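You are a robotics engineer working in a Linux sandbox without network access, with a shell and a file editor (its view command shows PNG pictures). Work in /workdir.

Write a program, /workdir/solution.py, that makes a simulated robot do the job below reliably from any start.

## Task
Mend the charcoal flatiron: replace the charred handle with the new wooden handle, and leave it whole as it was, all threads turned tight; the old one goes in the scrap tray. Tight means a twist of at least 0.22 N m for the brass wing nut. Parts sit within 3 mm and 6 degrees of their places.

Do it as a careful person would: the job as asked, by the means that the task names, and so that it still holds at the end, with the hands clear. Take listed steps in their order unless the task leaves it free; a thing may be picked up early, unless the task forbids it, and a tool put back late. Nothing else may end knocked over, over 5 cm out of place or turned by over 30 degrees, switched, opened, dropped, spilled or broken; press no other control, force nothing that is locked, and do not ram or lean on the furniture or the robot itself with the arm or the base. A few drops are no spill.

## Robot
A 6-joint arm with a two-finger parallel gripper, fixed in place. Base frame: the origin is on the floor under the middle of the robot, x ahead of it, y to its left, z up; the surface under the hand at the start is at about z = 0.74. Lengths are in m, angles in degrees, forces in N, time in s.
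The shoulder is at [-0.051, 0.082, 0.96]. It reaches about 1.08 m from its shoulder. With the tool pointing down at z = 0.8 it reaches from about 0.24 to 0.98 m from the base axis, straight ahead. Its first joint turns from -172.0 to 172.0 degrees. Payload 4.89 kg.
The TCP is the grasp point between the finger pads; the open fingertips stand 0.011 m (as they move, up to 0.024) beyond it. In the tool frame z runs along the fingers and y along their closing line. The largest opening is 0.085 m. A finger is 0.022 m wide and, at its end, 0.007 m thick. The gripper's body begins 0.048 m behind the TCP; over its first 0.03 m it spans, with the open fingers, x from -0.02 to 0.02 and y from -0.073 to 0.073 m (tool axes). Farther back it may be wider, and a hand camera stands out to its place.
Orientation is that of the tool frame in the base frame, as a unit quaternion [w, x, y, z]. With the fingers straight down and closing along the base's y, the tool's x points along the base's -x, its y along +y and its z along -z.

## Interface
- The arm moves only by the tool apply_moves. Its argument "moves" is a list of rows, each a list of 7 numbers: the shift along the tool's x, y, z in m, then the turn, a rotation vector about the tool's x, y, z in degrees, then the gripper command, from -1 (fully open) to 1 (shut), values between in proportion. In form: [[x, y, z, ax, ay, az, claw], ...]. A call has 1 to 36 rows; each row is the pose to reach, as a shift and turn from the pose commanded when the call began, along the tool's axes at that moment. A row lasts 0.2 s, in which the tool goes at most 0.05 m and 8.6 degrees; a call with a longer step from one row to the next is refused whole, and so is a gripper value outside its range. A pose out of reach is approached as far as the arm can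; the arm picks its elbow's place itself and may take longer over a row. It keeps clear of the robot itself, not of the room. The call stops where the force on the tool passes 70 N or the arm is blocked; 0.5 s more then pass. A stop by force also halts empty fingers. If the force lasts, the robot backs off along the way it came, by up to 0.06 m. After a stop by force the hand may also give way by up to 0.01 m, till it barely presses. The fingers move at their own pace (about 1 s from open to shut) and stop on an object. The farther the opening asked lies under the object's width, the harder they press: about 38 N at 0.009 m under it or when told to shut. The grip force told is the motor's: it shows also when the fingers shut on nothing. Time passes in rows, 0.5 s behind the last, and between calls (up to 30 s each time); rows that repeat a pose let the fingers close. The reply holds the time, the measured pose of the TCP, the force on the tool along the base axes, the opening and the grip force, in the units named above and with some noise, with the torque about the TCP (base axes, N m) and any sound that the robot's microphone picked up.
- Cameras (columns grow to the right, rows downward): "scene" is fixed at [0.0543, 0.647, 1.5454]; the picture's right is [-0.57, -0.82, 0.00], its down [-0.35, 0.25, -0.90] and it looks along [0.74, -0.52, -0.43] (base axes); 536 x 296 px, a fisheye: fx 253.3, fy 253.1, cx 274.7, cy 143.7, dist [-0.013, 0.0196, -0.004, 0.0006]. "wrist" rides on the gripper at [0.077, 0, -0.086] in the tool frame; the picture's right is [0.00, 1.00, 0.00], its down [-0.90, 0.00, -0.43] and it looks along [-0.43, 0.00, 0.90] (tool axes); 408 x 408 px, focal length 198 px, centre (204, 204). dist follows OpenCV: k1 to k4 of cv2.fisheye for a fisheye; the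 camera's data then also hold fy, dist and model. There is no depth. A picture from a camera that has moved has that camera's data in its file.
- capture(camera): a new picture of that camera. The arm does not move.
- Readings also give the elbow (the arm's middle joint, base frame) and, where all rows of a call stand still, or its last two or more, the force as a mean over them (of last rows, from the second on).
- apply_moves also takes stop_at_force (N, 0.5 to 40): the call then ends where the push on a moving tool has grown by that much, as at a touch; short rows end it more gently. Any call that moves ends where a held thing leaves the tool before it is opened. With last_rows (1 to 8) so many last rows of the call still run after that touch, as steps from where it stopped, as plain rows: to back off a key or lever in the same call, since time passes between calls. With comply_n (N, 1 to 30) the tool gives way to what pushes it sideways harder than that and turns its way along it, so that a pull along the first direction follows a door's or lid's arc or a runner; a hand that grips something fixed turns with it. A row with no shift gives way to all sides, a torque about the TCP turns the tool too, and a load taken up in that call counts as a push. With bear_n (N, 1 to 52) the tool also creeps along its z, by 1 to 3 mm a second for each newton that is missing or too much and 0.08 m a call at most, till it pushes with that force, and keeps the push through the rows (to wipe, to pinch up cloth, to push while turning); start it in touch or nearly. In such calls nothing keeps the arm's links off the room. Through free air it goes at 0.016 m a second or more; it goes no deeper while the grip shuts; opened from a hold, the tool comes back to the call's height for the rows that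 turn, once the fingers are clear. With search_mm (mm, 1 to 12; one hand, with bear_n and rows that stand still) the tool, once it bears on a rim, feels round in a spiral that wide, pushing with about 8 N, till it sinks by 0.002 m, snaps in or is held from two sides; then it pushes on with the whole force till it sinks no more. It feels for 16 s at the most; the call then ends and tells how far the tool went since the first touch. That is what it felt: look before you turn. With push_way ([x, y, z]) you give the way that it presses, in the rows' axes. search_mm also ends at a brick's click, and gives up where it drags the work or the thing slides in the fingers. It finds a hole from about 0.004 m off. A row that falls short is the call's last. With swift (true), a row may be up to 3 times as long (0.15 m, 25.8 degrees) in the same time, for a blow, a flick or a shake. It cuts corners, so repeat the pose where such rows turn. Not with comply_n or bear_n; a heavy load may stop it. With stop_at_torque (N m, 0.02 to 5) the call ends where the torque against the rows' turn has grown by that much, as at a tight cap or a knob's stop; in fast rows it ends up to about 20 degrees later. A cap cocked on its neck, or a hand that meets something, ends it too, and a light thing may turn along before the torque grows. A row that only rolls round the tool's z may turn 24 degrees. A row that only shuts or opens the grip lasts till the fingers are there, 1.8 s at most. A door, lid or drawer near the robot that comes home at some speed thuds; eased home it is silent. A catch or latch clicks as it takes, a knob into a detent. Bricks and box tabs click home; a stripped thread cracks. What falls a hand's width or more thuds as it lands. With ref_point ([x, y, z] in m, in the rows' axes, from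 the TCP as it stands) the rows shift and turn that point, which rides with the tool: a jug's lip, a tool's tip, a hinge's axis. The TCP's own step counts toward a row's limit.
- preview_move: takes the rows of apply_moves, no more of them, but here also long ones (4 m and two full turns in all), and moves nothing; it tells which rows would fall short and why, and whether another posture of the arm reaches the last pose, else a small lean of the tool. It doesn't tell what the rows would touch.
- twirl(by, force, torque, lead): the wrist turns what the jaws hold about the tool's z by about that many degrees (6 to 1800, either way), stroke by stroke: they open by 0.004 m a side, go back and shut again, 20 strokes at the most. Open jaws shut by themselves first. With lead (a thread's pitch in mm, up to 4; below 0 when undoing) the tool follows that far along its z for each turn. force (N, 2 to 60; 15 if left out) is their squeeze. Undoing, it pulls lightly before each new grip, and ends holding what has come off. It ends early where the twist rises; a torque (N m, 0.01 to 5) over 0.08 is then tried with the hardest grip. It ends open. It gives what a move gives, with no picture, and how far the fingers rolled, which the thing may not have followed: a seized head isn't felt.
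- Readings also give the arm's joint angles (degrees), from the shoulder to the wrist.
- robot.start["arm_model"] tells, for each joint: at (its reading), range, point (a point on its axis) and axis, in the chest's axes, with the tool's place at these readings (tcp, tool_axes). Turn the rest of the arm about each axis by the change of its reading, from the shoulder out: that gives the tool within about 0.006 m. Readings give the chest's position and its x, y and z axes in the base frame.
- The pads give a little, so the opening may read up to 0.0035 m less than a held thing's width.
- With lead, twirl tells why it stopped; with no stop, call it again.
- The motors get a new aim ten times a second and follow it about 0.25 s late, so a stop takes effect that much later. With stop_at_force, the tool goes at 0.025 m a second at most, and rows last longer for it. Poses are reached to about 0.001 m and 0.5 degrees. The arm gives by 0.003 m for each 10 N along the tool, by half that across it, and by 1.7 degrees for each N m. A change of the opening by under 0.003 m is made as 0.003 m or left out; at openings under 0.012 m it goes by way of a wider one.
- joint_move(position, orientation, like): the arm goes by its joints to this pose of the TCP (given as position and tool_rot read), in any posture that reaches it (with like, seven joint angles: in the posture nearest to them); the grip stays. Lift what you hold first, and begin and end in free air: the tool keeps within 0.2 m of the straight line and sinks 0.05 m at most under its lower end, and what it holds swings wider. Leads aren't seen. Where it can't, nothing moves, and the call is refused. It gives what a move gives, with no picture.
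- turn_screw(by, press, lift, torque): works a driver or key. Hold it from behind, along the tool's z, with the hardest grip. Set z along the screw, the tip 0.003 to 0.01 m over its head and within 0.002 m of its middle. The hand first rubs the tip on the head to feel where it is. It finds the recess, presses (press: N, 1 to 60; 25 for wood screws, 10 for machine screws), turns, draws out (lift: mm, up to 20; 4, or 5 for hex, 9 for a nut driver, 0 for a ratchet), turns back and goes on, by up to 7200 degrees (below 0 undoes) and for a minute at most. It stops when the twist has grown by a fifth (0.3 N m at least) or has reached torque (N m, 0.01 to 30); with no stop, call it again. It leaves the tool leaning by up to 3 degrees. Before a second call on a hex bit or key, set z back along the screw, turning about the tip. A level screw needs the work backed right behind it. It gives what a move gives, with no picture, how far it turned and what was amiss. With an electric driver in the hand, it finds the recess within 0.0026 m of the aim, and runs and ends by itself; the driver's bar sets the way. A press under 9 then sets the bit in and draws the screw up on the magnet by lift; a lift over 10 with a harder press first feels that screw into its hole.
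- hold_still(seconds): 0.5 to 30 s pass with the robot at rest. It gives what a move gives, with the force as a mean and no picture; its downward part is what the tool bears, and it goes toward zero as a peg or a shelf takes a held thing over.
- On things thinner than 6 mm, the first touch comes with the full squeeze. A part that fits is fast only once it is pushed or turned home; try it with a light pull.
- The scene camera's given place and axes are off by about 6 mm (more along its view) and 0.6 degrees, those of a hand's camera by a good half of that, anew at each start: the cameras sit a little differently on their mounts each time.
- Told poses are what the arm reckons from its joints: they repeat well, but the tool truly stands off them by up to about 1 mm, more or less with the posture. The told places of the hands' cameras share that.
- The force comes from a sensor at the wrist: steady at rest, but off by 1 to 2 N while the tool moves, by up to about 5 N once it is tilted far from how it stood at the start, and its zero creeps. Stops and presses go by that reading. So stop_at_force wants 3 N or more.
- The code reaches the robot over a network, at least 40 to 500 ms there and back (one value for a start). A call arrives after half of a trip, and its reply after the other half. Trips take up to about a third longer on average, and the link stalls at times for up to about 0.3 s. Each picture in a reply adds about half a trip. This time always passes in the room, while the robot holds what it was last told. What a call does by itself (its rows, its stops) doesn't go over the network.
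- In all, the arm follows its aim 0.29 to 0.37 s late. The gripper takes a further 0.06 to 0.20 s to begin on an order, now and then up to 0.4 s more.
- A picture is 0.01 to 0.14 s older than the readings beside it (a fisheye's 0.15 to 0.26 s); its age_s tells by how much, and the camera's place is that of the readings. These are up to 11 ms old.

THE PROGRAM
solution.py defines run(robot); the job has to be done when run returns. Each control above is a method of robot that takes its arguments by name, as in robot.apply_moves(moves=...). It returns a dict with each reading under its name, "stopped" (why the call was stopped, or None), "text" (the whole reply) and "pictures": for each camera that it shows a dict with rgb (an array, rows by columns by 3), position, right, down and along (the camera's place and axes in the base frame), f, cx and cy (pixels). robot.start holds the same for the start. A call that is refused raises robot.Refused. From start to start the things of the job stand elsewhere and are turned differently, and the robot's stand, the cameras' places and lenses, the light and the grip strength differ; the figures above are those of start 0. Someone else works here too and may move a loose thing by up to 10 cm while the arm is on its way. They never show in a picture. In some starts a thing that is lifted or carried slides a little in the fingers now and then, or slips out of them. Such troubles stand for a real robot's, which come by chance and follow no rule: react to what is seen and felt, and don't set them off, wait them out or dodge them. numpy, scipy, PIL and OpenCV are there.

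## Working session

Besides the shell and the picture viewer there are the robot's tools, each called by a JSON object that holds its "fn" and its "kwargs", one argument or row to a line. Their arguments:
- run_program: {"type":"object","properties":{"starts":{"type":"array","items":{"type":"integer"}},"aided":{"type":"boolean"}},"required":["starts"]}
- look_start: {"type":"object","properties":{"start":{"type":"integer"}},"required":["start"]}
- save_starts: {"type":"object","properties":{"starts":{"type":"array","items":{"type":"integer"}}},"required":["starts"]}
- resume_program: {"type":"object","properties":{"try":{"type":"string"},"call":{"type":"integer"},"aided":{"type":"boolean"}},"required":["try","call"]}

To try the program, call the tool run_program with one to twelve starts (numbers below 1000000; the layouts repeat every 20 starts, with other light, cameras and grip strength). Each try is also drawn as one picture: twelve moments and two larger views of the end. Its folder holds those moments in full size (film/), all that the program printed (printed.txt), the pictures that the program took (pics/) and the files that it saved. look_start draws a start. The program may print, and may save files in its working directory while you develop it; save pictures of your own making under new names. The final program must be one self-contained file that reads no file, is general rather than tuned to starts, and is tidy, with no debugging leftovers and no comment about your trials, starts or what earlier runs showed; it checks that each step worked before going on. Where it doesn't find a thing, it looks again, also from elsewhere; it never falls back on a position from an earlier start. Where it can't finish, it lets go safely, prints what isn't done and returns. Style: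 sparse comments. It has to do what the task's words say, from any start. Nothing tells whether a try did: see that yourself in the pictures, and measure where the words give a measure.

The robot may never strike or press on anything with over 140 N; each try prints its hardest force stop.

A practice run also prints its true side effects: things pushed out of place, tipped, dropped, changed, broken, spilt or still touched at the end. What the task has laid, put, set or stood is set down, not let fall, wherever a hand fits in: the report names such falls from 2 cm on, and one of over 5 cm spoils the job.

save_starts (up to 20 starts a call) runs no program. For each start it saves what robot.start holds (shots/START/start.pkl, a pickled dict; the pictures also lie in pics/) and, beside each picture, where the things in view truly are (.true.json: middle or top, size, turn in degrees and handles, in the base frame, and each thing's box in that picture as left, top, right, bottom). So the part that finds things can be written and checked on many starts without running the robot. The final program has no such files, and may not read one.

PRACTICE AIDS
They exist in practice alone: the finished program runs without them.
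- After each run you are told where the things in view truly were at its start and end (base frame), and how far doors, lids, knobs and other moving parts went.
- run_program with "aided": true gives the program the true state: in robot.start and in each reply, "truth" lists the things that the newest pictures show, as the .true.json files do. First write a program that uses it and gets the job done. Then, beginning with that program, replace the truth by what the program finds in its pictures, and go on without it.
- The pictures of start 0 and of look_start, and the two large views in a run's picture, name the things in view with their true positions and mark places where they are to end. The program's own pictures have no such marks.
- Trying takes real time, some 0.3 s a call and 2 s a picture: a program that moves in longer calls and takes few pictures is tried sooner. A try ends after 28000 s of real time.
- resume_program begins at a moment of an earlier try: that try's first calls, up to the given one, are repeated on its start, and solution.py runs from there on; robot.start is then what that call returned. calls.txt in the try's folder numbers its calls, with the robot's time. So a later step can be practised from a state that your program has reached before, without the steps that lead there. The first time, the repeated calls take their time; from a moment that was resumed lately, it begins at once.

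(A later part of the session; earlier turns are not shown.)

```bash
cd /workdir && cat src/c_job.py
```

```text
# ---------------------------------------------------------------- the job

NUT_GRIP = 0.0285  # of the TCP above a nut's foot
WING_LAG = 24  # degrees that the wings trail a grip on the hub
START_ANGLE = 28  # a nut started with its wings at this angle ends tight with them along the handle
TIGHT = 0.36
LOOSE = (8, 8, 8, 8, 8, 8)


def handle_grip(lean, yaw=0):
    """The tool in the frame of a lying handle, with the fingertips just clear of what it lies on."""
    R = tool_down(yaw, lean=lean).R
    dip = FINGERTIP * np.cos(np.radians(lean)) + 0.011 * abs(np.sin(np.radians(lean)))
    return Pose(R, at_height(-0.015 * R[:, 2], dip + 0.002))


def as_it_lies(handle):
    """A frame along the handle, under its middle, with z as near to up as can be."""
    pitch = -np.degrees(np.arcsin(handle.R[2, 0]))
    R = rotation(0, 0, handle.yaw) @ rotation(0, pitch if abs(pitch) > 2.5 else 0, 0)
    half_height = max(HANDLE_CORE[2] * abs(handle.R[2, 2]), 0.0143 * abs(handle.R[2, 1]))
    return Pose(R, handle.world(HANDLE_CORE) - half_height * R[:, 2])


def squared(held):
    """The pads turn a thing till one of its axes lies along their closing line."""
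    axis = held.R[:, np.argmax(abs(held.R[1]))]
    turn = np.cross(axis, [0, np.sign(axis[1]), 0])
    return Pose(rotation(*np.degrees(turn)) @ held.R, held.p)


def straightened(tool, point):
    """Takes a slight lean out of a tool pose, about a point in the tool frame."""
    if tool.tilt < 177:
        return tool
    upright = tool_down(tool.yaw + 180)
    return Pose(upright.R, tool.world(point) - upright.world(point))


class Job:
    def __init__(self, robot):
        self.arm = Arm(robot)
        self.iron = self.board = self.tray = None
        self.lying = []
        self.held = None  # a body in the tool frame

    def run(self):
        steps = [('finding the flatiron', self.find_iron), ('measuring it', self.calibrate)]
        steps += [('taking a wing nut off', lambda x=x: self.remove_nut(x)) for x in STUDS]
        steps += [('putting the charred handle in the tray', self.scrap_old_handle),
                  ('fitting the new handle', self.fit_new_handle)]
        steps += [('screwing a wing nut on tight', lambda x=x: self.fit_nut(x)) for x in STUDS]
        for k, (name, step) in enumerate(steps):
            if not self.attempt(name, step):
                print('Not done:', '; '.join(name for name, _ in steps[k:]))
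                return
        print('The flatiron is mended.')

    def attempt(self, name, step):
        """Repeats a step, each time from an empty hand, till it reports its end."""
        for _ in range(7):
            try:
                if step():
                    return True
            except (Mishap, self.arm.robot.Refused) as mishap:
                print(f'While {name}: {mishap}')
                self.withdraw()
        return False

    def withdraw(self):
        arm = self.arm
        for _ in range(3):
            try:
                if self.held and arm.gripping:
                    arm.rise(arm.cruise)
                    self.put_aside()
                break
            except (Mishap, arm.robot.Refused) as mishap:
                print(f'While putting a thing down: {mishap}')
        try:
            if self.held and arm.gripping:
                arm.touch(arm.aim.p[2] - self.board.p[2], step=0.004)
            self.held = None
            arm.jaws(max(WIDE, arm.reading['opening']))
            arm.rise(arm.cruise)
        except (Mishap, arm.robot.Refused) as mishap:
            print(f'While withdrawing: {mishap}')

    # ------------------------------------------------------------ finding things

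    def stud(self, x, height=HANDLE_END):
        return self.iron.world([x, 0, height])

    def fittings(self, iron):
        return [Body(NUT, iron @ Pose(p=[x, 0, HANDLE_END])) for x in STUDS] + [Body(OLD, iron)]

    def outward(self):
        across = self.iron.R[:, 1]
        return across * np.sign(across @ (self.iron.p - self.arm.shoulder))

    def spot_iron(self, view, near, span, height_slack):
        for iron in view.spots(IRON, near, span, 0.35):
            fit([view], self.fittings(iron) + [iron], {iron: (10, 10, height_slack, 0, 0, 8)}, (10, 6, 4))
            fit([view], self.fittings(iron) + [iron], {iron: (3, 3, height_slack, 0, 0, 2)}, (4, 2))
            if iron.support > 0.7:
                return iron

    def find_iron(self):
        arm, board_height = self.arm, TABLE_GUESS + BOARD_THICKNESS
        self.iron, sweep = None, bearing(arm.aim.p - arm.shoulder)
        view = arm.look()
        for k in range(12):
            rows, columns = np.nonzero(view.likeness(teal) > 0.8)
            if len(rows) > 200 and k % 4 < 3:
                place = np.median(view.cast(np.column_stack([columns, rows]), board_height), 0)
            else:
                sweep += 45 if sweep < 90 else -200
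                place = level(sweep, arm.shoulder).world([0.6, 0, 0])
            self.swing_to(bearing(place - arm.shoulder))
            view = arm.look_from(bearing(place - arm.shoulder), at_height(place, TABLE_GUESS + 0.3))
            self.iron = self.spot_iron(view, at_height(view.tool.p, board_height + POST_HEIGHT), 0.3, 20)
            if self.iron:
                arm.cruise = self.iron.p[2] + 0.08
                return True
        raise Mishap('no flatiron is in sight')

    def swing_to(self, direction):
        """Goes round the shoulder, not across it."""
        arm = self.arm
        while abs(left := direction - bearing(arm.aim.p - arm.shoulder)) > 60:
            turn = level(50 * np.sign(left), arm.shoulder)
            arm.travel(turn @ Pose(arm.aim.R, arm.aim.p - arm.shoulder))

    def overview(self, along=0.0, across=0.0):
        outward = self.outward()
        return self.arm.look_from(bearing(outward), self.iron.world([along, 0, 0.168]) + (across - 0.03) * outward)

    def survey(self, height_slack=0):
        """Looks over the board and notes where the iron, the board and the things on it are."""
        view = self.overview()
        iron = self.spot_iron(view, self.iron.p, 0.2, height_slack)
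        if not iron:
            height = self.iron.p[2]
            self.find_iron()
            self.iron.p[2] = height
            raise Mishap('the flatiron was not in its place')
        self.iron, floor = iron, iron.p - POST_HEIGHT * UP
        bulk = [Body(IRON_BULK, iron)]
        board = best_fit([view], BOARD, view.spots(BOARD, floor, 0.2, 0.2), (20, 20, 0, 0, 0, 8), bulk, (14, 8, 4, 2))
        self.board = board if board.support > 0.6 else self.board
        if not self.board:
            raise Mishap('the work board was not made out')
        self.tray = next(view.spots(TRAY, floor, 0.4, 0.45, bulk), self.tray)
        self.lying = [body for shape in (NEW, NUT) for body in self.detect(view, shape)]
        return view

    def overviews(self):
        yield self.survey()
        for along, across in ((0.2, 0), (0.15, 0.14), (-0.15, 0.14), (-0.2, 0), (-0.1, -0.14), (0.15, -0.14)):
            yield self.overview(along, across)

    def floor_at(self, p):
        on_board = self.board.distance(at_height(p, self.board.p[2])) < MM
        return at_height(p, self.board.p[2] - (0 if on_board else BOARD_THICKNESS))

    def detect(self, view, shape):
        """The things of this shape that lie on the board or near it."""
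        bulk = [Body(IRON_BULK, self.iron)]
        spots = view.spots(shape, at_height(view.tool.p, self.board.p[2]), 0.42, 0.28, bulk)
        spots = [body for body in spots if self.board.distance(body.p) < 0.15]
        if shape is NUT:
            return spots
        bodies = [best_fit([view], shape, [body], LOOSE, bulk) for body in spots]
        return sorted([body for body in bodies if body.support > 0.45], key=lambda body: -body.support)

    def track_iron(self, view, in_front=()):
        iron = Body(IRON, self.iron)
        fit([view], [*in_front, *self.fittings(iron), iron], {iron: (2, 2, 0, 0, 0, 1)})
        if iron.support < 0.6:
            raise Mishap('the flatiron has moved')
        self.iron = iron

    def calibrate(self):
        """Finds the camera's true pose on the hand from four views, and the iron's height by touch."""
        arm = self.arm
        views = [self.survey(height_slack=20)]
        iron, board = self.iron, self.board
        for wrist, x in ((-135, -0.06), (-45, 0.06), (45, 0.06), (135, -0.06)):
            place = self.stud(x, 0.085)
            views.append(arm.look_from(arm.posture(tool_down(0, place))[1] - wrist, place))
        bodies = self.fittings(iron) + [iron, board]
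        fit(views, bodies, {iron: (8, 8, 8, 0, 0, 3), board: (8, 8, 8, 0, 0, 3), arm.eye: (5, 5, 2, 1, 1, 1)})
        arm.move(Pose(arm.aim.R, self.stud(0, 0.085)), SHUT)
        arm.move(Pose(arm.aim.R, self.stud(0, HANDLE_TOP + FINGERTIP + 0.018)), settle=3)
        arm.tare()
        touched = arm.touch(0.036)
        iron.p[2] = arm.tool.p[2] - HANDLE_TOP - FINGERTIP - 0.0004
        board.p[2] = iron.p[2] - POST_HEIGHT
        arm.rise(arm.cruise)
        if touched:
            fit(views, bodies, {iron: (8, 8, 0, 0, 0, 3), board: (8, 8, 0, 0, 0, 3), arm.eye: (5, 5, 9, 1, 1, 1)})
        if not touched or iron.support < 0.8:
            raise Mishap('the views and the touch do not agree')
        arm.cruise = iron.p[2] + 0.08
        return True

    def examine(self, handle):
        """Looks at a handle from two sides, which tells its pose and which way up it lies."""
        arm, lying = self.arm, as_it_lies(handle)
        across = lying.R[:, 1] * np.sign(lying.R[:, 1] @ (handle.p - arm.shoulder))
        place = at_height(handle.p, max(arm.cruise, handle.p[2] + 0.09))
        camera = (tool_down(bearing(across), place) @ arm.eye).p - handle.p
        views = [arm.look_from(bearing(across), place + slope * camera[2] * across - at_height(camera, 0))
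                 for slope in (0.55, -0.2)]
        core = Pose(lying.R, handle.world(HANDLE_CORE))
        guesses = [core @ Pose(rotation(roll, 0, 0)) @ Pose(p=-HANDLE_CORE) for roll in (0, 90, 180, 270)]
        return best_fit(views, handle.shape, guesses, LOOSE, self.iron_hiding(handle))

    def iron_hiding(self, body):
        bulk = Body(IRON_BULK, self.iron)
        return [bulk] if bulk.distance(body.p) > 0.01 else []

    def find_handle(self, shape):
        """Examines the likeliest places first, looking over the board from ever new sides."""
        tried = []
        for view in self.overviews():
            found = self.detect(view, shape)
            for drop in (0, LID_DROP):
                guesses = view.spots(shape, self.iron.p - drop * UP, 0.07, 0.3)
                found.append(best_fit([view], shape, guesses, LOOSE))
            for rough in sorted(found, key=lambda body: -body.support):
                if rough.support > 0.45 and all(np.linalg.norm(rough.p - p) > 0.02 for p in tried):
                    tried.append(rough.p)
                    handle = self.examine(rough)
                    if handle.support > 0.68:
                        self.lying = [body for body in self.lying if body.shape is not shape]
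                        return handle
        raise Mishap(f'the {shape.name} is not in sight')

    def seated(self, handle):
        ends = self.iron.local(handle.world([[x, 0, 0] for x in STUDS]))
        return handle.support > 0.55 and handle.tilt < 12 and np.all(abs(abs(ends) - [STUDS[1], 0, 0]) < 3 * MM)

    def nut_on(self, x, view):
        guesses = [level(self.iron.yaw + yaw, self.stud(x, HANDLE_END + lift))
                   for yaw in range(0, 180, 20) for lift in (0, 0.004)]
        nut = best_fit([view], NUT, guesses, (0.4, 0.4, 2, 0, 0, 12), reaches=(5, 3, 2))
        return nut if nut.support > 0.4 else None

    def look_at_stud(self, x):
        view = self.arm.look_from(bearing(self.outward()), self.stud(x, 0.07), WIDE)
        self.arm.tare()
        self.track_iron(view)
        return self.nut_on(x, view)

    # ------------------------------------------------------------ picking and placing

    def room(self, tool, load):
        """The least gap between the hand, with its load, and the things around."""
        side = np.array([(0, 27, 18, 8), (0, 27, 0, 8), (0, 40, -25, 18), (0, 52, -65, 22)])
        middle = [(0, 0, -70, 30), (77, 0, -90, 28), (0, 0, -130, 45), (0, 0, -190, 45), (0, 0, -242, 60)]
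        balls = np.vstack([side, side * [1, -1, 1, 1], middle]) * MM
        points, radii = tool.world(balls[:, :3]), balls[:, 3]
        if load:
            corners = Body(load.shape, tool @ load).corners()
            points, radii = np.vstack([points, corners]), np.r_[radii, np.full(len(corners), 0.02)]
        things = [Body(IRON_BULK, self.iron), self.tray, *self.lying]
        return min(np.min(thing.distance(points) - radii) for thing in things if thing)

    def choose(self, options, load=None):
        """Of (cost, tool poses, ...), the cheapest that the arm reaches with room to spare."""
        best, least = None, np.inf
        for option in sorted(options, key=lambda option: option[0]):
            cost, tools = option[:2]
            if cost >= least:
                break
            cruising = [Pose(tool.R, at_height(tool.p, self.arm.cruise)) for tool in tools]
            if all(self.arm.reaches(tool) for tool in tools + cruising):
                cost += 100 * max(0, 0.015 - min(self.room(tool, load) for tool in tools))
                if cost < least:
                    best, least = option, cost
        if not best:
            raise Mishap('there is no way to reach it')
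        return best[1:]

    def take(self, body, tool, slack, shut):
        """Grips the body with the tool at this pose, after a last look from just above it."""
        arm = self.arm
        arm.travel(tool.backed(0.05), WIDE)
        seen = best_fit([arm.look()], body.shape, [body], slack, self.iron_hiding(body))
        if seen.support < 0.55 or apart(seen.p, body.p) > 0.008:
            raise Mishap(f'the {body.shape.name} has moved')
        tool = level(wrap(seen.yaw - body.yaw), seen.p) @ Pose(tool.R, tool.p - body.p)
        arm.move(tool.backed(0.035))
        arm.move(tool, step=0.004, stop_at_force=6)
        if np.linalg.norm(arm.aim.p - tool.p) > 0.012:
            arm.move(tool.backed(0.05))
            raise Mishap(f'the fingers met something beside the {body.shape.name}')
        arm.jaws(shut)
        if not arm.gripping:
            raise Mishap(f'the fingers missed the {body.shape.name}')
        self.held = Body(body.shape, squared(arm.tool.inverse() @ seen))

    def look_at_held(self):
        """Measures how the held thing sits in the fingers now."""
        arm, held = self.arm, self.held
        view = arm.look()
        if not arm.gripping:
            raise Mishap(f'the {held.shape.name} slipped out')
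        arm.tare()
        axes = abs(held.R.T)
        slack = np.r_[axes @ [4, 1, 3], axes @ [0, 4, 1.5]]
        pads, slide = Pose(p=[0, 0, 0.015]), 0.003 if held.shape is NUT else 0.006
        seen = Body(held.shape, Pose())
        for shifts, leans in (([0], [0]), (range(-3, 4), [0, -10, 10, -22, 22])):
            guesses = [view.tool @ pads @ Pose(rotation(0, lean, 0), [slide * shift, 0, 0]) @ pads.inverse() @ held
                       for shift in shifts for lean in leans]
            other = best_fit([view], held.shape, guesses, slack)
            seen = other if other.support > seen.support + 0.06 else seen
            if seen.support > 0.8:
                break
        if seen.support < 0.48:
            raise Mishap(f'the {held.shape.name} was not made out in the fingers')
        self.held = Body(held.shape, view.tool.inverse() @ seen)
        return view, seen

    def set_down(self, tool, height=0):
        """Lowers the held thing onto what lies under it at this pose of the tool, and lets go."""
        arm = self.arm
        arm.travel(tool.raised(0.04), height=height)
        arm.move(tool.raised(0.012), settle=3)
        arm.tare()
        if not arm.touch(0.035):
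            raise Mishap('nothing was felt under the held thing')
        placed = Body(self.held.shape, arm.tool @ self.held)
        arm.move(arm.aim.raised(0.7 * MM))
        self.held = None
        arm.jaws(WIDE)
        arm.move(arm.aim.backed(0.07), step=0.015)
        return placed

    def places(self, margin):
        """Places on the board, at least `margin` inside its edges."""
        half = BOARD.parts[0].max(0) - margin
        return [self.board.world([x, y, 0]) for x in np.linspace(-half[0], half[0], 25)
                for y in np.linspace(-half[1], half[1], 7)]

    def put_aside(self):
        """Lays the held thing on a free part of the board: a nut on its foot, a handle flat."""
        arm, held, options = self.arm, self.held, []
        now = Body(held.shape, arm.aim @ held)
        lying = (now if held.shape is NUT else as_it_lies(now)).inverse() @ arm.aim
        for place, yaw in itertools.product(self.places(0.028), range(0, 360, 90)):
            tool = level(self.board.yaw + yaw, place) @ lying
            corners = Body(held.shape, tool @ held).corners()
            if self.board.distance(np.column_stack([corners[:, :2], np.full(len(corners), place[2])])).max() < MM:
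                options.append((apart(place, self.iron.p) + apart(place, arm.shoulder), [tool]))
        (tool,), = self.choose(options, held)
        self.lying.append(self.set_down(tool))

    # ------------------------------------------------------------ the wing nuts

    def stroke(self, nut, sense, most, by_hub=False, pull=0.0):
        """Grips the nut anew and turns it; sense 1 tightens. Returns the nut's new pose and the angle."""
        arm = self.arm
        back = arm.aim.yaw - nut.yaw - (0 if by_hub else 90)
        start = wrap(sense * (arm.wrist + back) + ROLL_LIMIT - 90, 180) - ROLL_LIMIT + 90
        back, angle = sense * start - arm.wrist, min(most, ROLL_LIMIT - start)
        end, shut = back + sense * angle, SHUT if by_hub else PINCH
        x, y, z = arm.aim.local(nut.p + NUT_GRIP * UP)
        rows = [[0, 0, 0, 0, 0, 0, WIDE], [x, y, z, 0, 0, 0, WIDE]]
        rows += [[x, y, z, 0, 0, a, WIDE] for a in [*roll_steps(0, back), back]]
        rows += [[x, y, z, 0, 0, back, shut], [x, y, z - pull, 0, 0, back, shut]]
        rows += [[x, y, z - pull, 0, 0, a, shut] for a in [*roll_steps(back, end), end, end, end]]
        arm.run(rows)
        recentred = nut.p + at_height(np.clip(arm.force, -6, 6) * 0.08 * MM, -sense * angle / 360 * PITCH)
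        return level(nut.yaw - sense * angle, recentred), angle

    def wings_held(self):
        return self.arm.gripping and self.arm.reading['opening'] > 0.0335

    def let_go_and_look(self, x):
        self.arm.jaws(WIDE)
        self.arm.move(Pose(self.arm.aim.R, self.stud(x, 0.06)))
        view = self.arm.look()
        self.arm.tare()
        self.track_iron(view)
        nut = self.nut_on(x, view)
        if not nut:
            raise Mishap('the wing nut was not made out on its stud')
        return nut

    def remove_nut(self, x):
        arm = self.arm
        self.survey()
        nut = self.look_at_stud(x)
        if not nut:
            return not self.nut_on(x, arm.look_from(self.iron.yaw, self.stud(x, 0.07), WIDE))
        self.stroke(nut, -1, WING_LAG + 40, by_hub=True)
        nut = self.let_go_and_look(x)
        for _ in range(2 * THREAD_TURNS + 6):
            nut, _ = self.stroke(nut, -1, 180, pull=2 * MM)
            if not self.wings_held():
                raise Mishap('the fingers slid off the wings')
            if not arm.bear(-2, 4.5 * MM):
                break
            arm.move(Pose(arm.aim.R, nut.p + NUT_GRIP * UP))
        else:
            raise Mishap('the wing nut does not come off')
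        self.held = Body(NUT, tool_down(90, NUT_GRIP * UP).inverse())
        if arm.move(arm.aim.raised(0.01), step=2 * MM, stop_at_force=8) and arm.force[2] < -4:
            self.held = None
            raise Mishap('the wing nut is still on its thread')
        arm.rise(arm.cruise)
        self.look_at_held()
        self.put_aside()
        return True

    def nut_grip(self, nut):
        (tool,), = self.choose([(0, [level(nut.yaw, nut.p) @ tool_down(yaw, NUT_GRIP * UP)]) for yaw in (90, -90)])
        return tool

    def find_nut(self, near):
        """Looks closely at each brass spot in turn, the nearest first."""
        tried = []
        for view in self.overviews():
            for rough in sorted(self.detect(view, NUT), key=lambda nut: apart(nut.p, near)):
                if any(apart(rough.p, p) < 0.015 for p in tried):
                    continue
                tried.append(rough.p)
                self.lying = [body for body in self.lying if apart(body.p, rough.p) > 0.015]
                rough.p = view.cast(view.project(rough.p[None]), self.floor_at(rough.p)[2])[0]
                self.arm.travel(self.nut_grip(rough).backed(0.06), WIDE)
                guesses = [level(yaw, rough.p) for yaw in range(0, 180, 20)]
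                nut = best_fit([self.arm.look()], NUT, guesses, (4, 4, 0, 0, 0, 12), self.iron_hiding(rough))
                if nut.support > 0.6:
                    return nut
        raise Mishap('no loose wing nut is in sight')

    def start_nut(self, x):
        """Sets the held nut on the stud and turns it till the thread holds. Returns its pose and the angle."""
        arm = self.arm
        for _ in range(3):
            tool = level(self.iron.yaw + START_ANGLE, self.stud(x, STUD_HEIGHT)) @ self.held.inverse()
            wings = START_ANGLE + (0 if -ROLL_LIMIT < arm.posture(tool)[1] < 180 - ROLL_LIMIT else 180)

            def on_stud():
                nut = level(self.iron.yaw + wings, self.stud(x, STUD_HEIGHT))
                return straightened(nut @ self.held.inverse(), self.held.p)

            arm.travel(on_stud().raised(0.012), height=arm.cruise)
            view, seen = self.look_at_held()
            self.track_iron(view, [seen])
            if seen.tilt > 12 or abs(self.held.p[0]) > 0.006 or not self.wings_held():
                raise Mishap('the wing nut sits askew in the fingers')
            arm.move(on_stud().raised(0.005))
            if not arm.touch(0.012, force=3, step=MM):
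                raise Mishap('the stud was not felt under the wing nut')
            angle, axis, start = min(150, ROLL_LIMIT - arm.wrist), self.stud(x), arm.aim
            arc = [start.inverse() @ level(-a, axis) @ Pose(start.R, start.p - axis)
                   for a in [*np.linspace(0, angle, 20)[1:], angle, angle]]
            arm.run([[*step.p, *rotation_vector(step.R), PINCH] for step in arc])
            pressed = arm.aim
            if arm.bear(-2.5, 7.5 * MM):
                arm.move(pressed.raised(MM))
                self.held = None
                return level(self.iron.yaw + wings - angle, self.stud(x, STUD_HEIGHT - 1.4 * MM)), angle
        raise Mishap('the thread does not catch')

    def tighten(self, x):
        """Turns the nut by its hub till it is tight, and on to where the wings lie along the handle if that is near."""
        arm = self.arm
        for _ in range(2 * THREAD_TURNS + 4):
            nut = self.let_go_and_look(x)
            self.stroke(nut, 1, 10, by_hub=True)
            while arm.gripping and arm.wrist < ROLL_LIMIT - 3:
                twist = arm.reading['moment'][2]
                to_line = (arm.aim.yaw + WING_LAG - self.iron.yaw) % 180
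                if twist > TIGHT and (twist > 0.75 or not 2 < to_line < 25):
                    return
                step = 20 if twist < 0.12 else np.clip(to_line, 2, 7)
                arm.roll(min(step, ROLL_LIMIT - arm.wrist), settle=2)
        raise Mishap('the wing nut does not get tight')

    def fit_nut(self, x):
        arm = self.arm
        self.survey()
        if not self.look_at_stud(x):
            nut = self.find_nut(self.stud(x))
            self.take(nut, self.nut_grip(nut), (3, 3, 0, 0, 0, 6), PINCH)
            nut, turned = self.start_nut(x)
            while (left := 360 * THREAD_TURNS - 40 - turned) > 30:
                nut, angle = self.stroke(nut, 1, min(180, left))
                turned += angle
                if not self.wings_held() or arm.reading['moment'][2] > 0.15:
                    break
        self.tighten(x)
        nut = self.let_go_and_look(x)
        arm.rise(arm.cruise + 0.03)
        if abs(nut.p[2] - self.stud(x)[2]) > 2.5 * MM:
            raise Mishap('the wing nut is not down on the handle')
        return True

    # ------------------------------------------------------------ the handles

    def take_handle(self, handle, targets):
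        """Takes the handle with a grip that also reaches one of the targets; returns that target."""
        lying, options = as_it_lies(handle), []
        for lean, yaw, target in itertools.product((0, -15, 15, -25, 30), (0, 180), targets):
            grip = handle_grip(lean, yaw)
            options.append((abs(lean) / 50, [lying @ grip, target @ grip], target))
        (tool, _), target = self.choose(options)
        self.take(handle, tool, (3, 3, 1, 0, 0, 3), SHUT)
        self.arm.move(self.arm.aim.raised(0.03), step=0.005)
        return target

    def in_tray(self, handle):
        corners = self.tray.local(handle.corners())
        return handle.support > 0.6 and np.all(corners < [0.06, 0.11, 0.04]) and np.all(corners[:, :2] > [-0.06, -0.11])

    def scrap_old_handle(self):
        arm = self.arm
        handle = self.find_handle(OLD)
        if not self.tray:
            views = self.overviews()
            self.tray = next((tray for view in views for tray in view.spots(TRAY, self.board.p, 0.6, 0.45)), None)
            raise Mishap('the tray was not in sight')
        if self.in_tray(handle):
            return True
        if self.seated(handle):
            handle = Body(OLD, self.iron)
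        targets = [self.tray @ level(yaw, TRAY_FLOOR * UP) for yaw in (90, -90)]
        target = self.take_handle(handle, targets)
        lying = (arm.aim.inverse() @ as_it_lies(arm.aim @ self.held))
        arm.travel(Pose((target @ lying.inverse()).R, at_height((target @ lying.inverse()).p, arm.cruise)))
        before = self.held
        view, seen = self.look_at_held()
        self.tray = next(view.spots(TRAY, self.tray.p, 0.15, 0.3, [seen]), None)
        if not self.tray:
            raise Mishap('the tray has moved')
        yaw = target.yaw + wrap(self.tray.yaw + 90 - target.yaw, 180)
        target = level(yaw, self.tray.p + TRAY_FLOOR * UP)
        placed = self.set_down(target @ (self.held @ before.inverse() @ lying).inverse())
        return self.in_tray(best_fit([arm.look()], OLD, [placed], LOOSE))

    def turn_over(self, handle):
        """Stands a handle that lies wrong on its end, grips it again from its top side and lays it down."""
        arm, lying = self.arm, as_it_lies(handle)
        leaning = [lying @ handle_grip(45, yaw) for yaw in (0, 180)]
        (tool,), = self.choose([(0, [tool]) for tool in leaning])
        self.take(handle, tool, (3, 3, 1, 0, 0, 3), SHUT)
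        arm.move(arm.aim.raised(0.03), step=0.005)
        self.look_at_held()
        ahead = np.sign(self.held.R[2, 0])
        on_end = Pose(rotation(0, 90 * ahead, 0), HANDLE_HALF_LENGTH * UP) @ Pose(p=-HANDLE_CORE)
        regrip, options = handle_grip(45, 180 if ahead > 0 else 0), []
        for place, yaw in itertools.product(self.places(0.04)[::3], range(0, 360, 30)):
            standing = level(yaw, place) @ on_end
            tools = [standing @ self.held.inverse(), standing @ regrip]
            cost = apart(place, handle.p) + 10 * max(0, 0.2 - apart(place, self.iron.p))
            options.append((cost, tools, standing))
        (first, second), standing = self.choose(options)
        high = arm.cruise + 0.06
        self.set_down(first, high)
        arm.travel(second.backed(0.08), height=high)
        self.take(Body(NEW, standing), second, (3, 3, 3, 0, 0, 0), SHUT)
        arm.rise(high)
        arm.move(Pose((level(second.yaw) @ handle_grip(45, 180)).R, arm.aim.p))
        self.look_at_held()
        self.put_aside()

    def fit_new_handle(self):
        arm = self.arm
        handle = self.find_handle(NEW)
        if self.seated(handle):
            return True
        if abs((as_it_lies(handle).inverse() @ handle).tilt) > 45:
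            self.turn_over(handle)
            return False
        target = self.take_handle(handle, [self.iron @ level(yaw) for yaw in (0, 180)])
        flip = level(wrap(target.yaw - self.iron.yaw))

        def on_posts():
            return straightened(self.iron @ flip @ self.held.inverse(), self.held.p)

        for search in (False, True):
            arm.travel(on_posts().raised(STUD_HEIGHT + 0.012))
            view, seen = self.look_at_held()
            self.track_iron(view, [seen])
            tool = on_posts()
            arm.move(tool.raised(STUD_HEIGHT + 0.005))
            arm.touch(STUD_HEIGHT + 0.01, force=5, step=2 * MM)
            if search and arm.tool.p[2] > tool.p[2] + 0.012:
                arm.run([[0, 0, 0, 0, 0, 0, SHUT]] * 4, bear_n=8, search_mm=3, push_way=list(-UP @ arm.aim.R))
                arm.aim = arm.tool
            elif arm.tool.p[2] < tool.p[2] + 0.015 and arm.tool.p[2] > tool.p[2] + 0.003:
                arm.bear(10, 0.015)
            if arm.tool.p[2] < tool.p[2] + 0.005:
                break
            arm.move(arm.aim.raised(0.025), step=0.005)
        else:
            raise Mishap('the new handle does not go over the studs')
        arm.move(Pose(arm.aim.R, at_height(arm.aim.p, arm.tool.p[2])))
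        self.held = None
        arm.jaws(WIDE)
        return self.seated(self.examine(Body(NEW, self.iron)))


def run(robot):
    Job(robot).run()
```

```bash
cd /workdir && ls runs | tr '\n' ' '; ls runs/014_start6; cat dv.py lg.sh; cat runs/014_start6/printed.txt | head -20; ls shots; cat shots/0/pics/*wrist*.true.json | head -80
```

```text
002_start1 003_start0 004_start0 005_start0 006_start0 007_start0 008_start0 008_start1 008_start6 008_start7 009_start0 009_start6 009_start7 010_start0 011_start0 012_start1 012_start11 012_start14 012_start15 012_start16 012_start18 012_start2 012_start3 012_start5 012_start7 012_start8 012_start9 013_start0 013_start1 013_start14 013_start7 014_start15 014_start16 014_start18 014_start2 014_start3 014_start5 014_start6 014_start8 calls.txt
film
film.png
log.txt
pics
printed.txt
shots.pkl
solution.py
import pickle, numpy as np, cv2, importlib
from core import *
import core
def load(run):
    d=pickle.load(open(f'runs/{run}/shots.pkl','rb')); return d
def view(d,i):
    x=d['shots'][i]; w,a,b,c=x['tool_rot']
    tool=Pose(Rotation.from_quat([a,b,c,w]).as_matrix(),x['position'])
    if d['eyes']: eye=Pose(d['eyes'][0][0],d['eyes'][0][1])
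    else:
        p=x['pictures']['wrist']; eye=tool.inverse()@Pose(np.column_stack([p[k] for k in('right','down','along')]),p['position'])
    return View(x['pictures']['wrist'],tool,x['opening'],eye)
def iron(d): return Body(IRON,Pose(d['eyes'][0][2],d['eyes'][0][3]))
def truth(d,i,name): return [t for t in d['shots'][i]['truth'] if name in t['name'] and 'centre' in t]
def crop(v,bodies,c=None,half=40,k=8,pts=True,raw=None):
    im=np.clip(v.rgb if raw is None else raw,0,255).astype(np.uint8)
    if im.ndim==2: im=np.dstack([im]*3)
    if c is None: c=v.project(bodies[0].corners()).mean(0)
    x0,y0=int(c[0]-half),int(c[1]-half)
    M=np.float32([[k,0,-x0*k+(k-1)/2],[0,k,-y0*k+(k-1)/2]])
    out=cv2.warpAffine(im,M,(2*half*k,2*half*k),flags=cv2.INTER_NEAREST)
    for b in bodies:
        p,n=v.outline(b,v.screens)
        if len(p)==0: continue
        px=v.project(b.world(p)); f,s=v.edges(px,n,b.shape.hue,2)
        for q,ff,nn,ss in zip(px,f,n,s):
            ok=ss>14 and abs((ff-q)@nn)<0.7
            cv2.circle(out,tuple(np.int32(q*k+M[:,2])),2,(0,255,0) if ok else (255,0,0) if ss>14 else (255,0,255),-1)
    return out
def tile(ims,cols=3,name='my/m.png'):
    h=max(i.shape[0] for i in ims); w=max(i.shape[1] for i in ims); rows=-(-len(ims)//cols)
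    o=np.zeros((rows*h,cols*w,3),np.uint8)
    for k,i in enumerate(ims): o[k//cols*h:k//cols*h+i.shape[0],k%cols*w:k%cols*w+i.shape[1]]=i
    cv2.imwrite(name,o[...,::-1])
#!/bin/bash
# lg.sh run from to
sed -e 's/<lambda>\.//; s/\.look_from//; s/\.overviews//; s/\.overview//; s/ | tray.*//; s/the commanded pose is now the measured one//' runs/$1/log.txt | grep -n "" | sed -n "$2,$3p" | grep -v "work board" | cut -c1-${4:-170}
The flatiron is mended.
t 766.1
0
1
10
11
12
13
14
15
16
17
18
19
2
3
4
5
6
7
8
9
{"time_s": 0.0, "things": [{"name": "new wooden handle", "centre": [0.13, 0.685, 0.762], "size": [0.162, 0.028, 0.021], "yaw": 159.0, "tilt": 0, "foot_top_z": [0.752, 0.773], "box": [273, 29, 327, 121]}, {"name": "brass wing nut", "centre": [0.358, 0.655, 0.897], "size": [0.036, 0.016, 0.019], "yaw": 0.0, "tilt": 0, "foot_top_z": [0.888, 0.907], "box": [282, 202, 292, 219]}, {"name": "brass wing nut", "centre": [0.494, 0.655, 0.897], "size": [0.036, 0.016, 0.019], "yaw": 0.0, "tilt": 0, "foot_top_z": [0.888, 0.907]}, {"name": "charred handle", "centre": [0.426, 0.655, 0.882], "size": [0.162, 0.028, 0.021], "yaw": 0.0, "tilt": 0, "foot_top_z": [0.872, 0.893], "box": [268, 198, 292, 265]}, {"name": "scrap", "top": [0.655, 0.65, 0.756], "size": [0.114, 0.214], "yaw": 0.0}, {"name": "charcoal flatiron", "centre": [0.413, 0.655, 0.823], "size": [0.215, 0.106, 0.143], "yaw": 0.0, "tilt": 0, "foot_top_z": [0.752, 0.895], "box": [243, 163, 294, 255]}]}
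```

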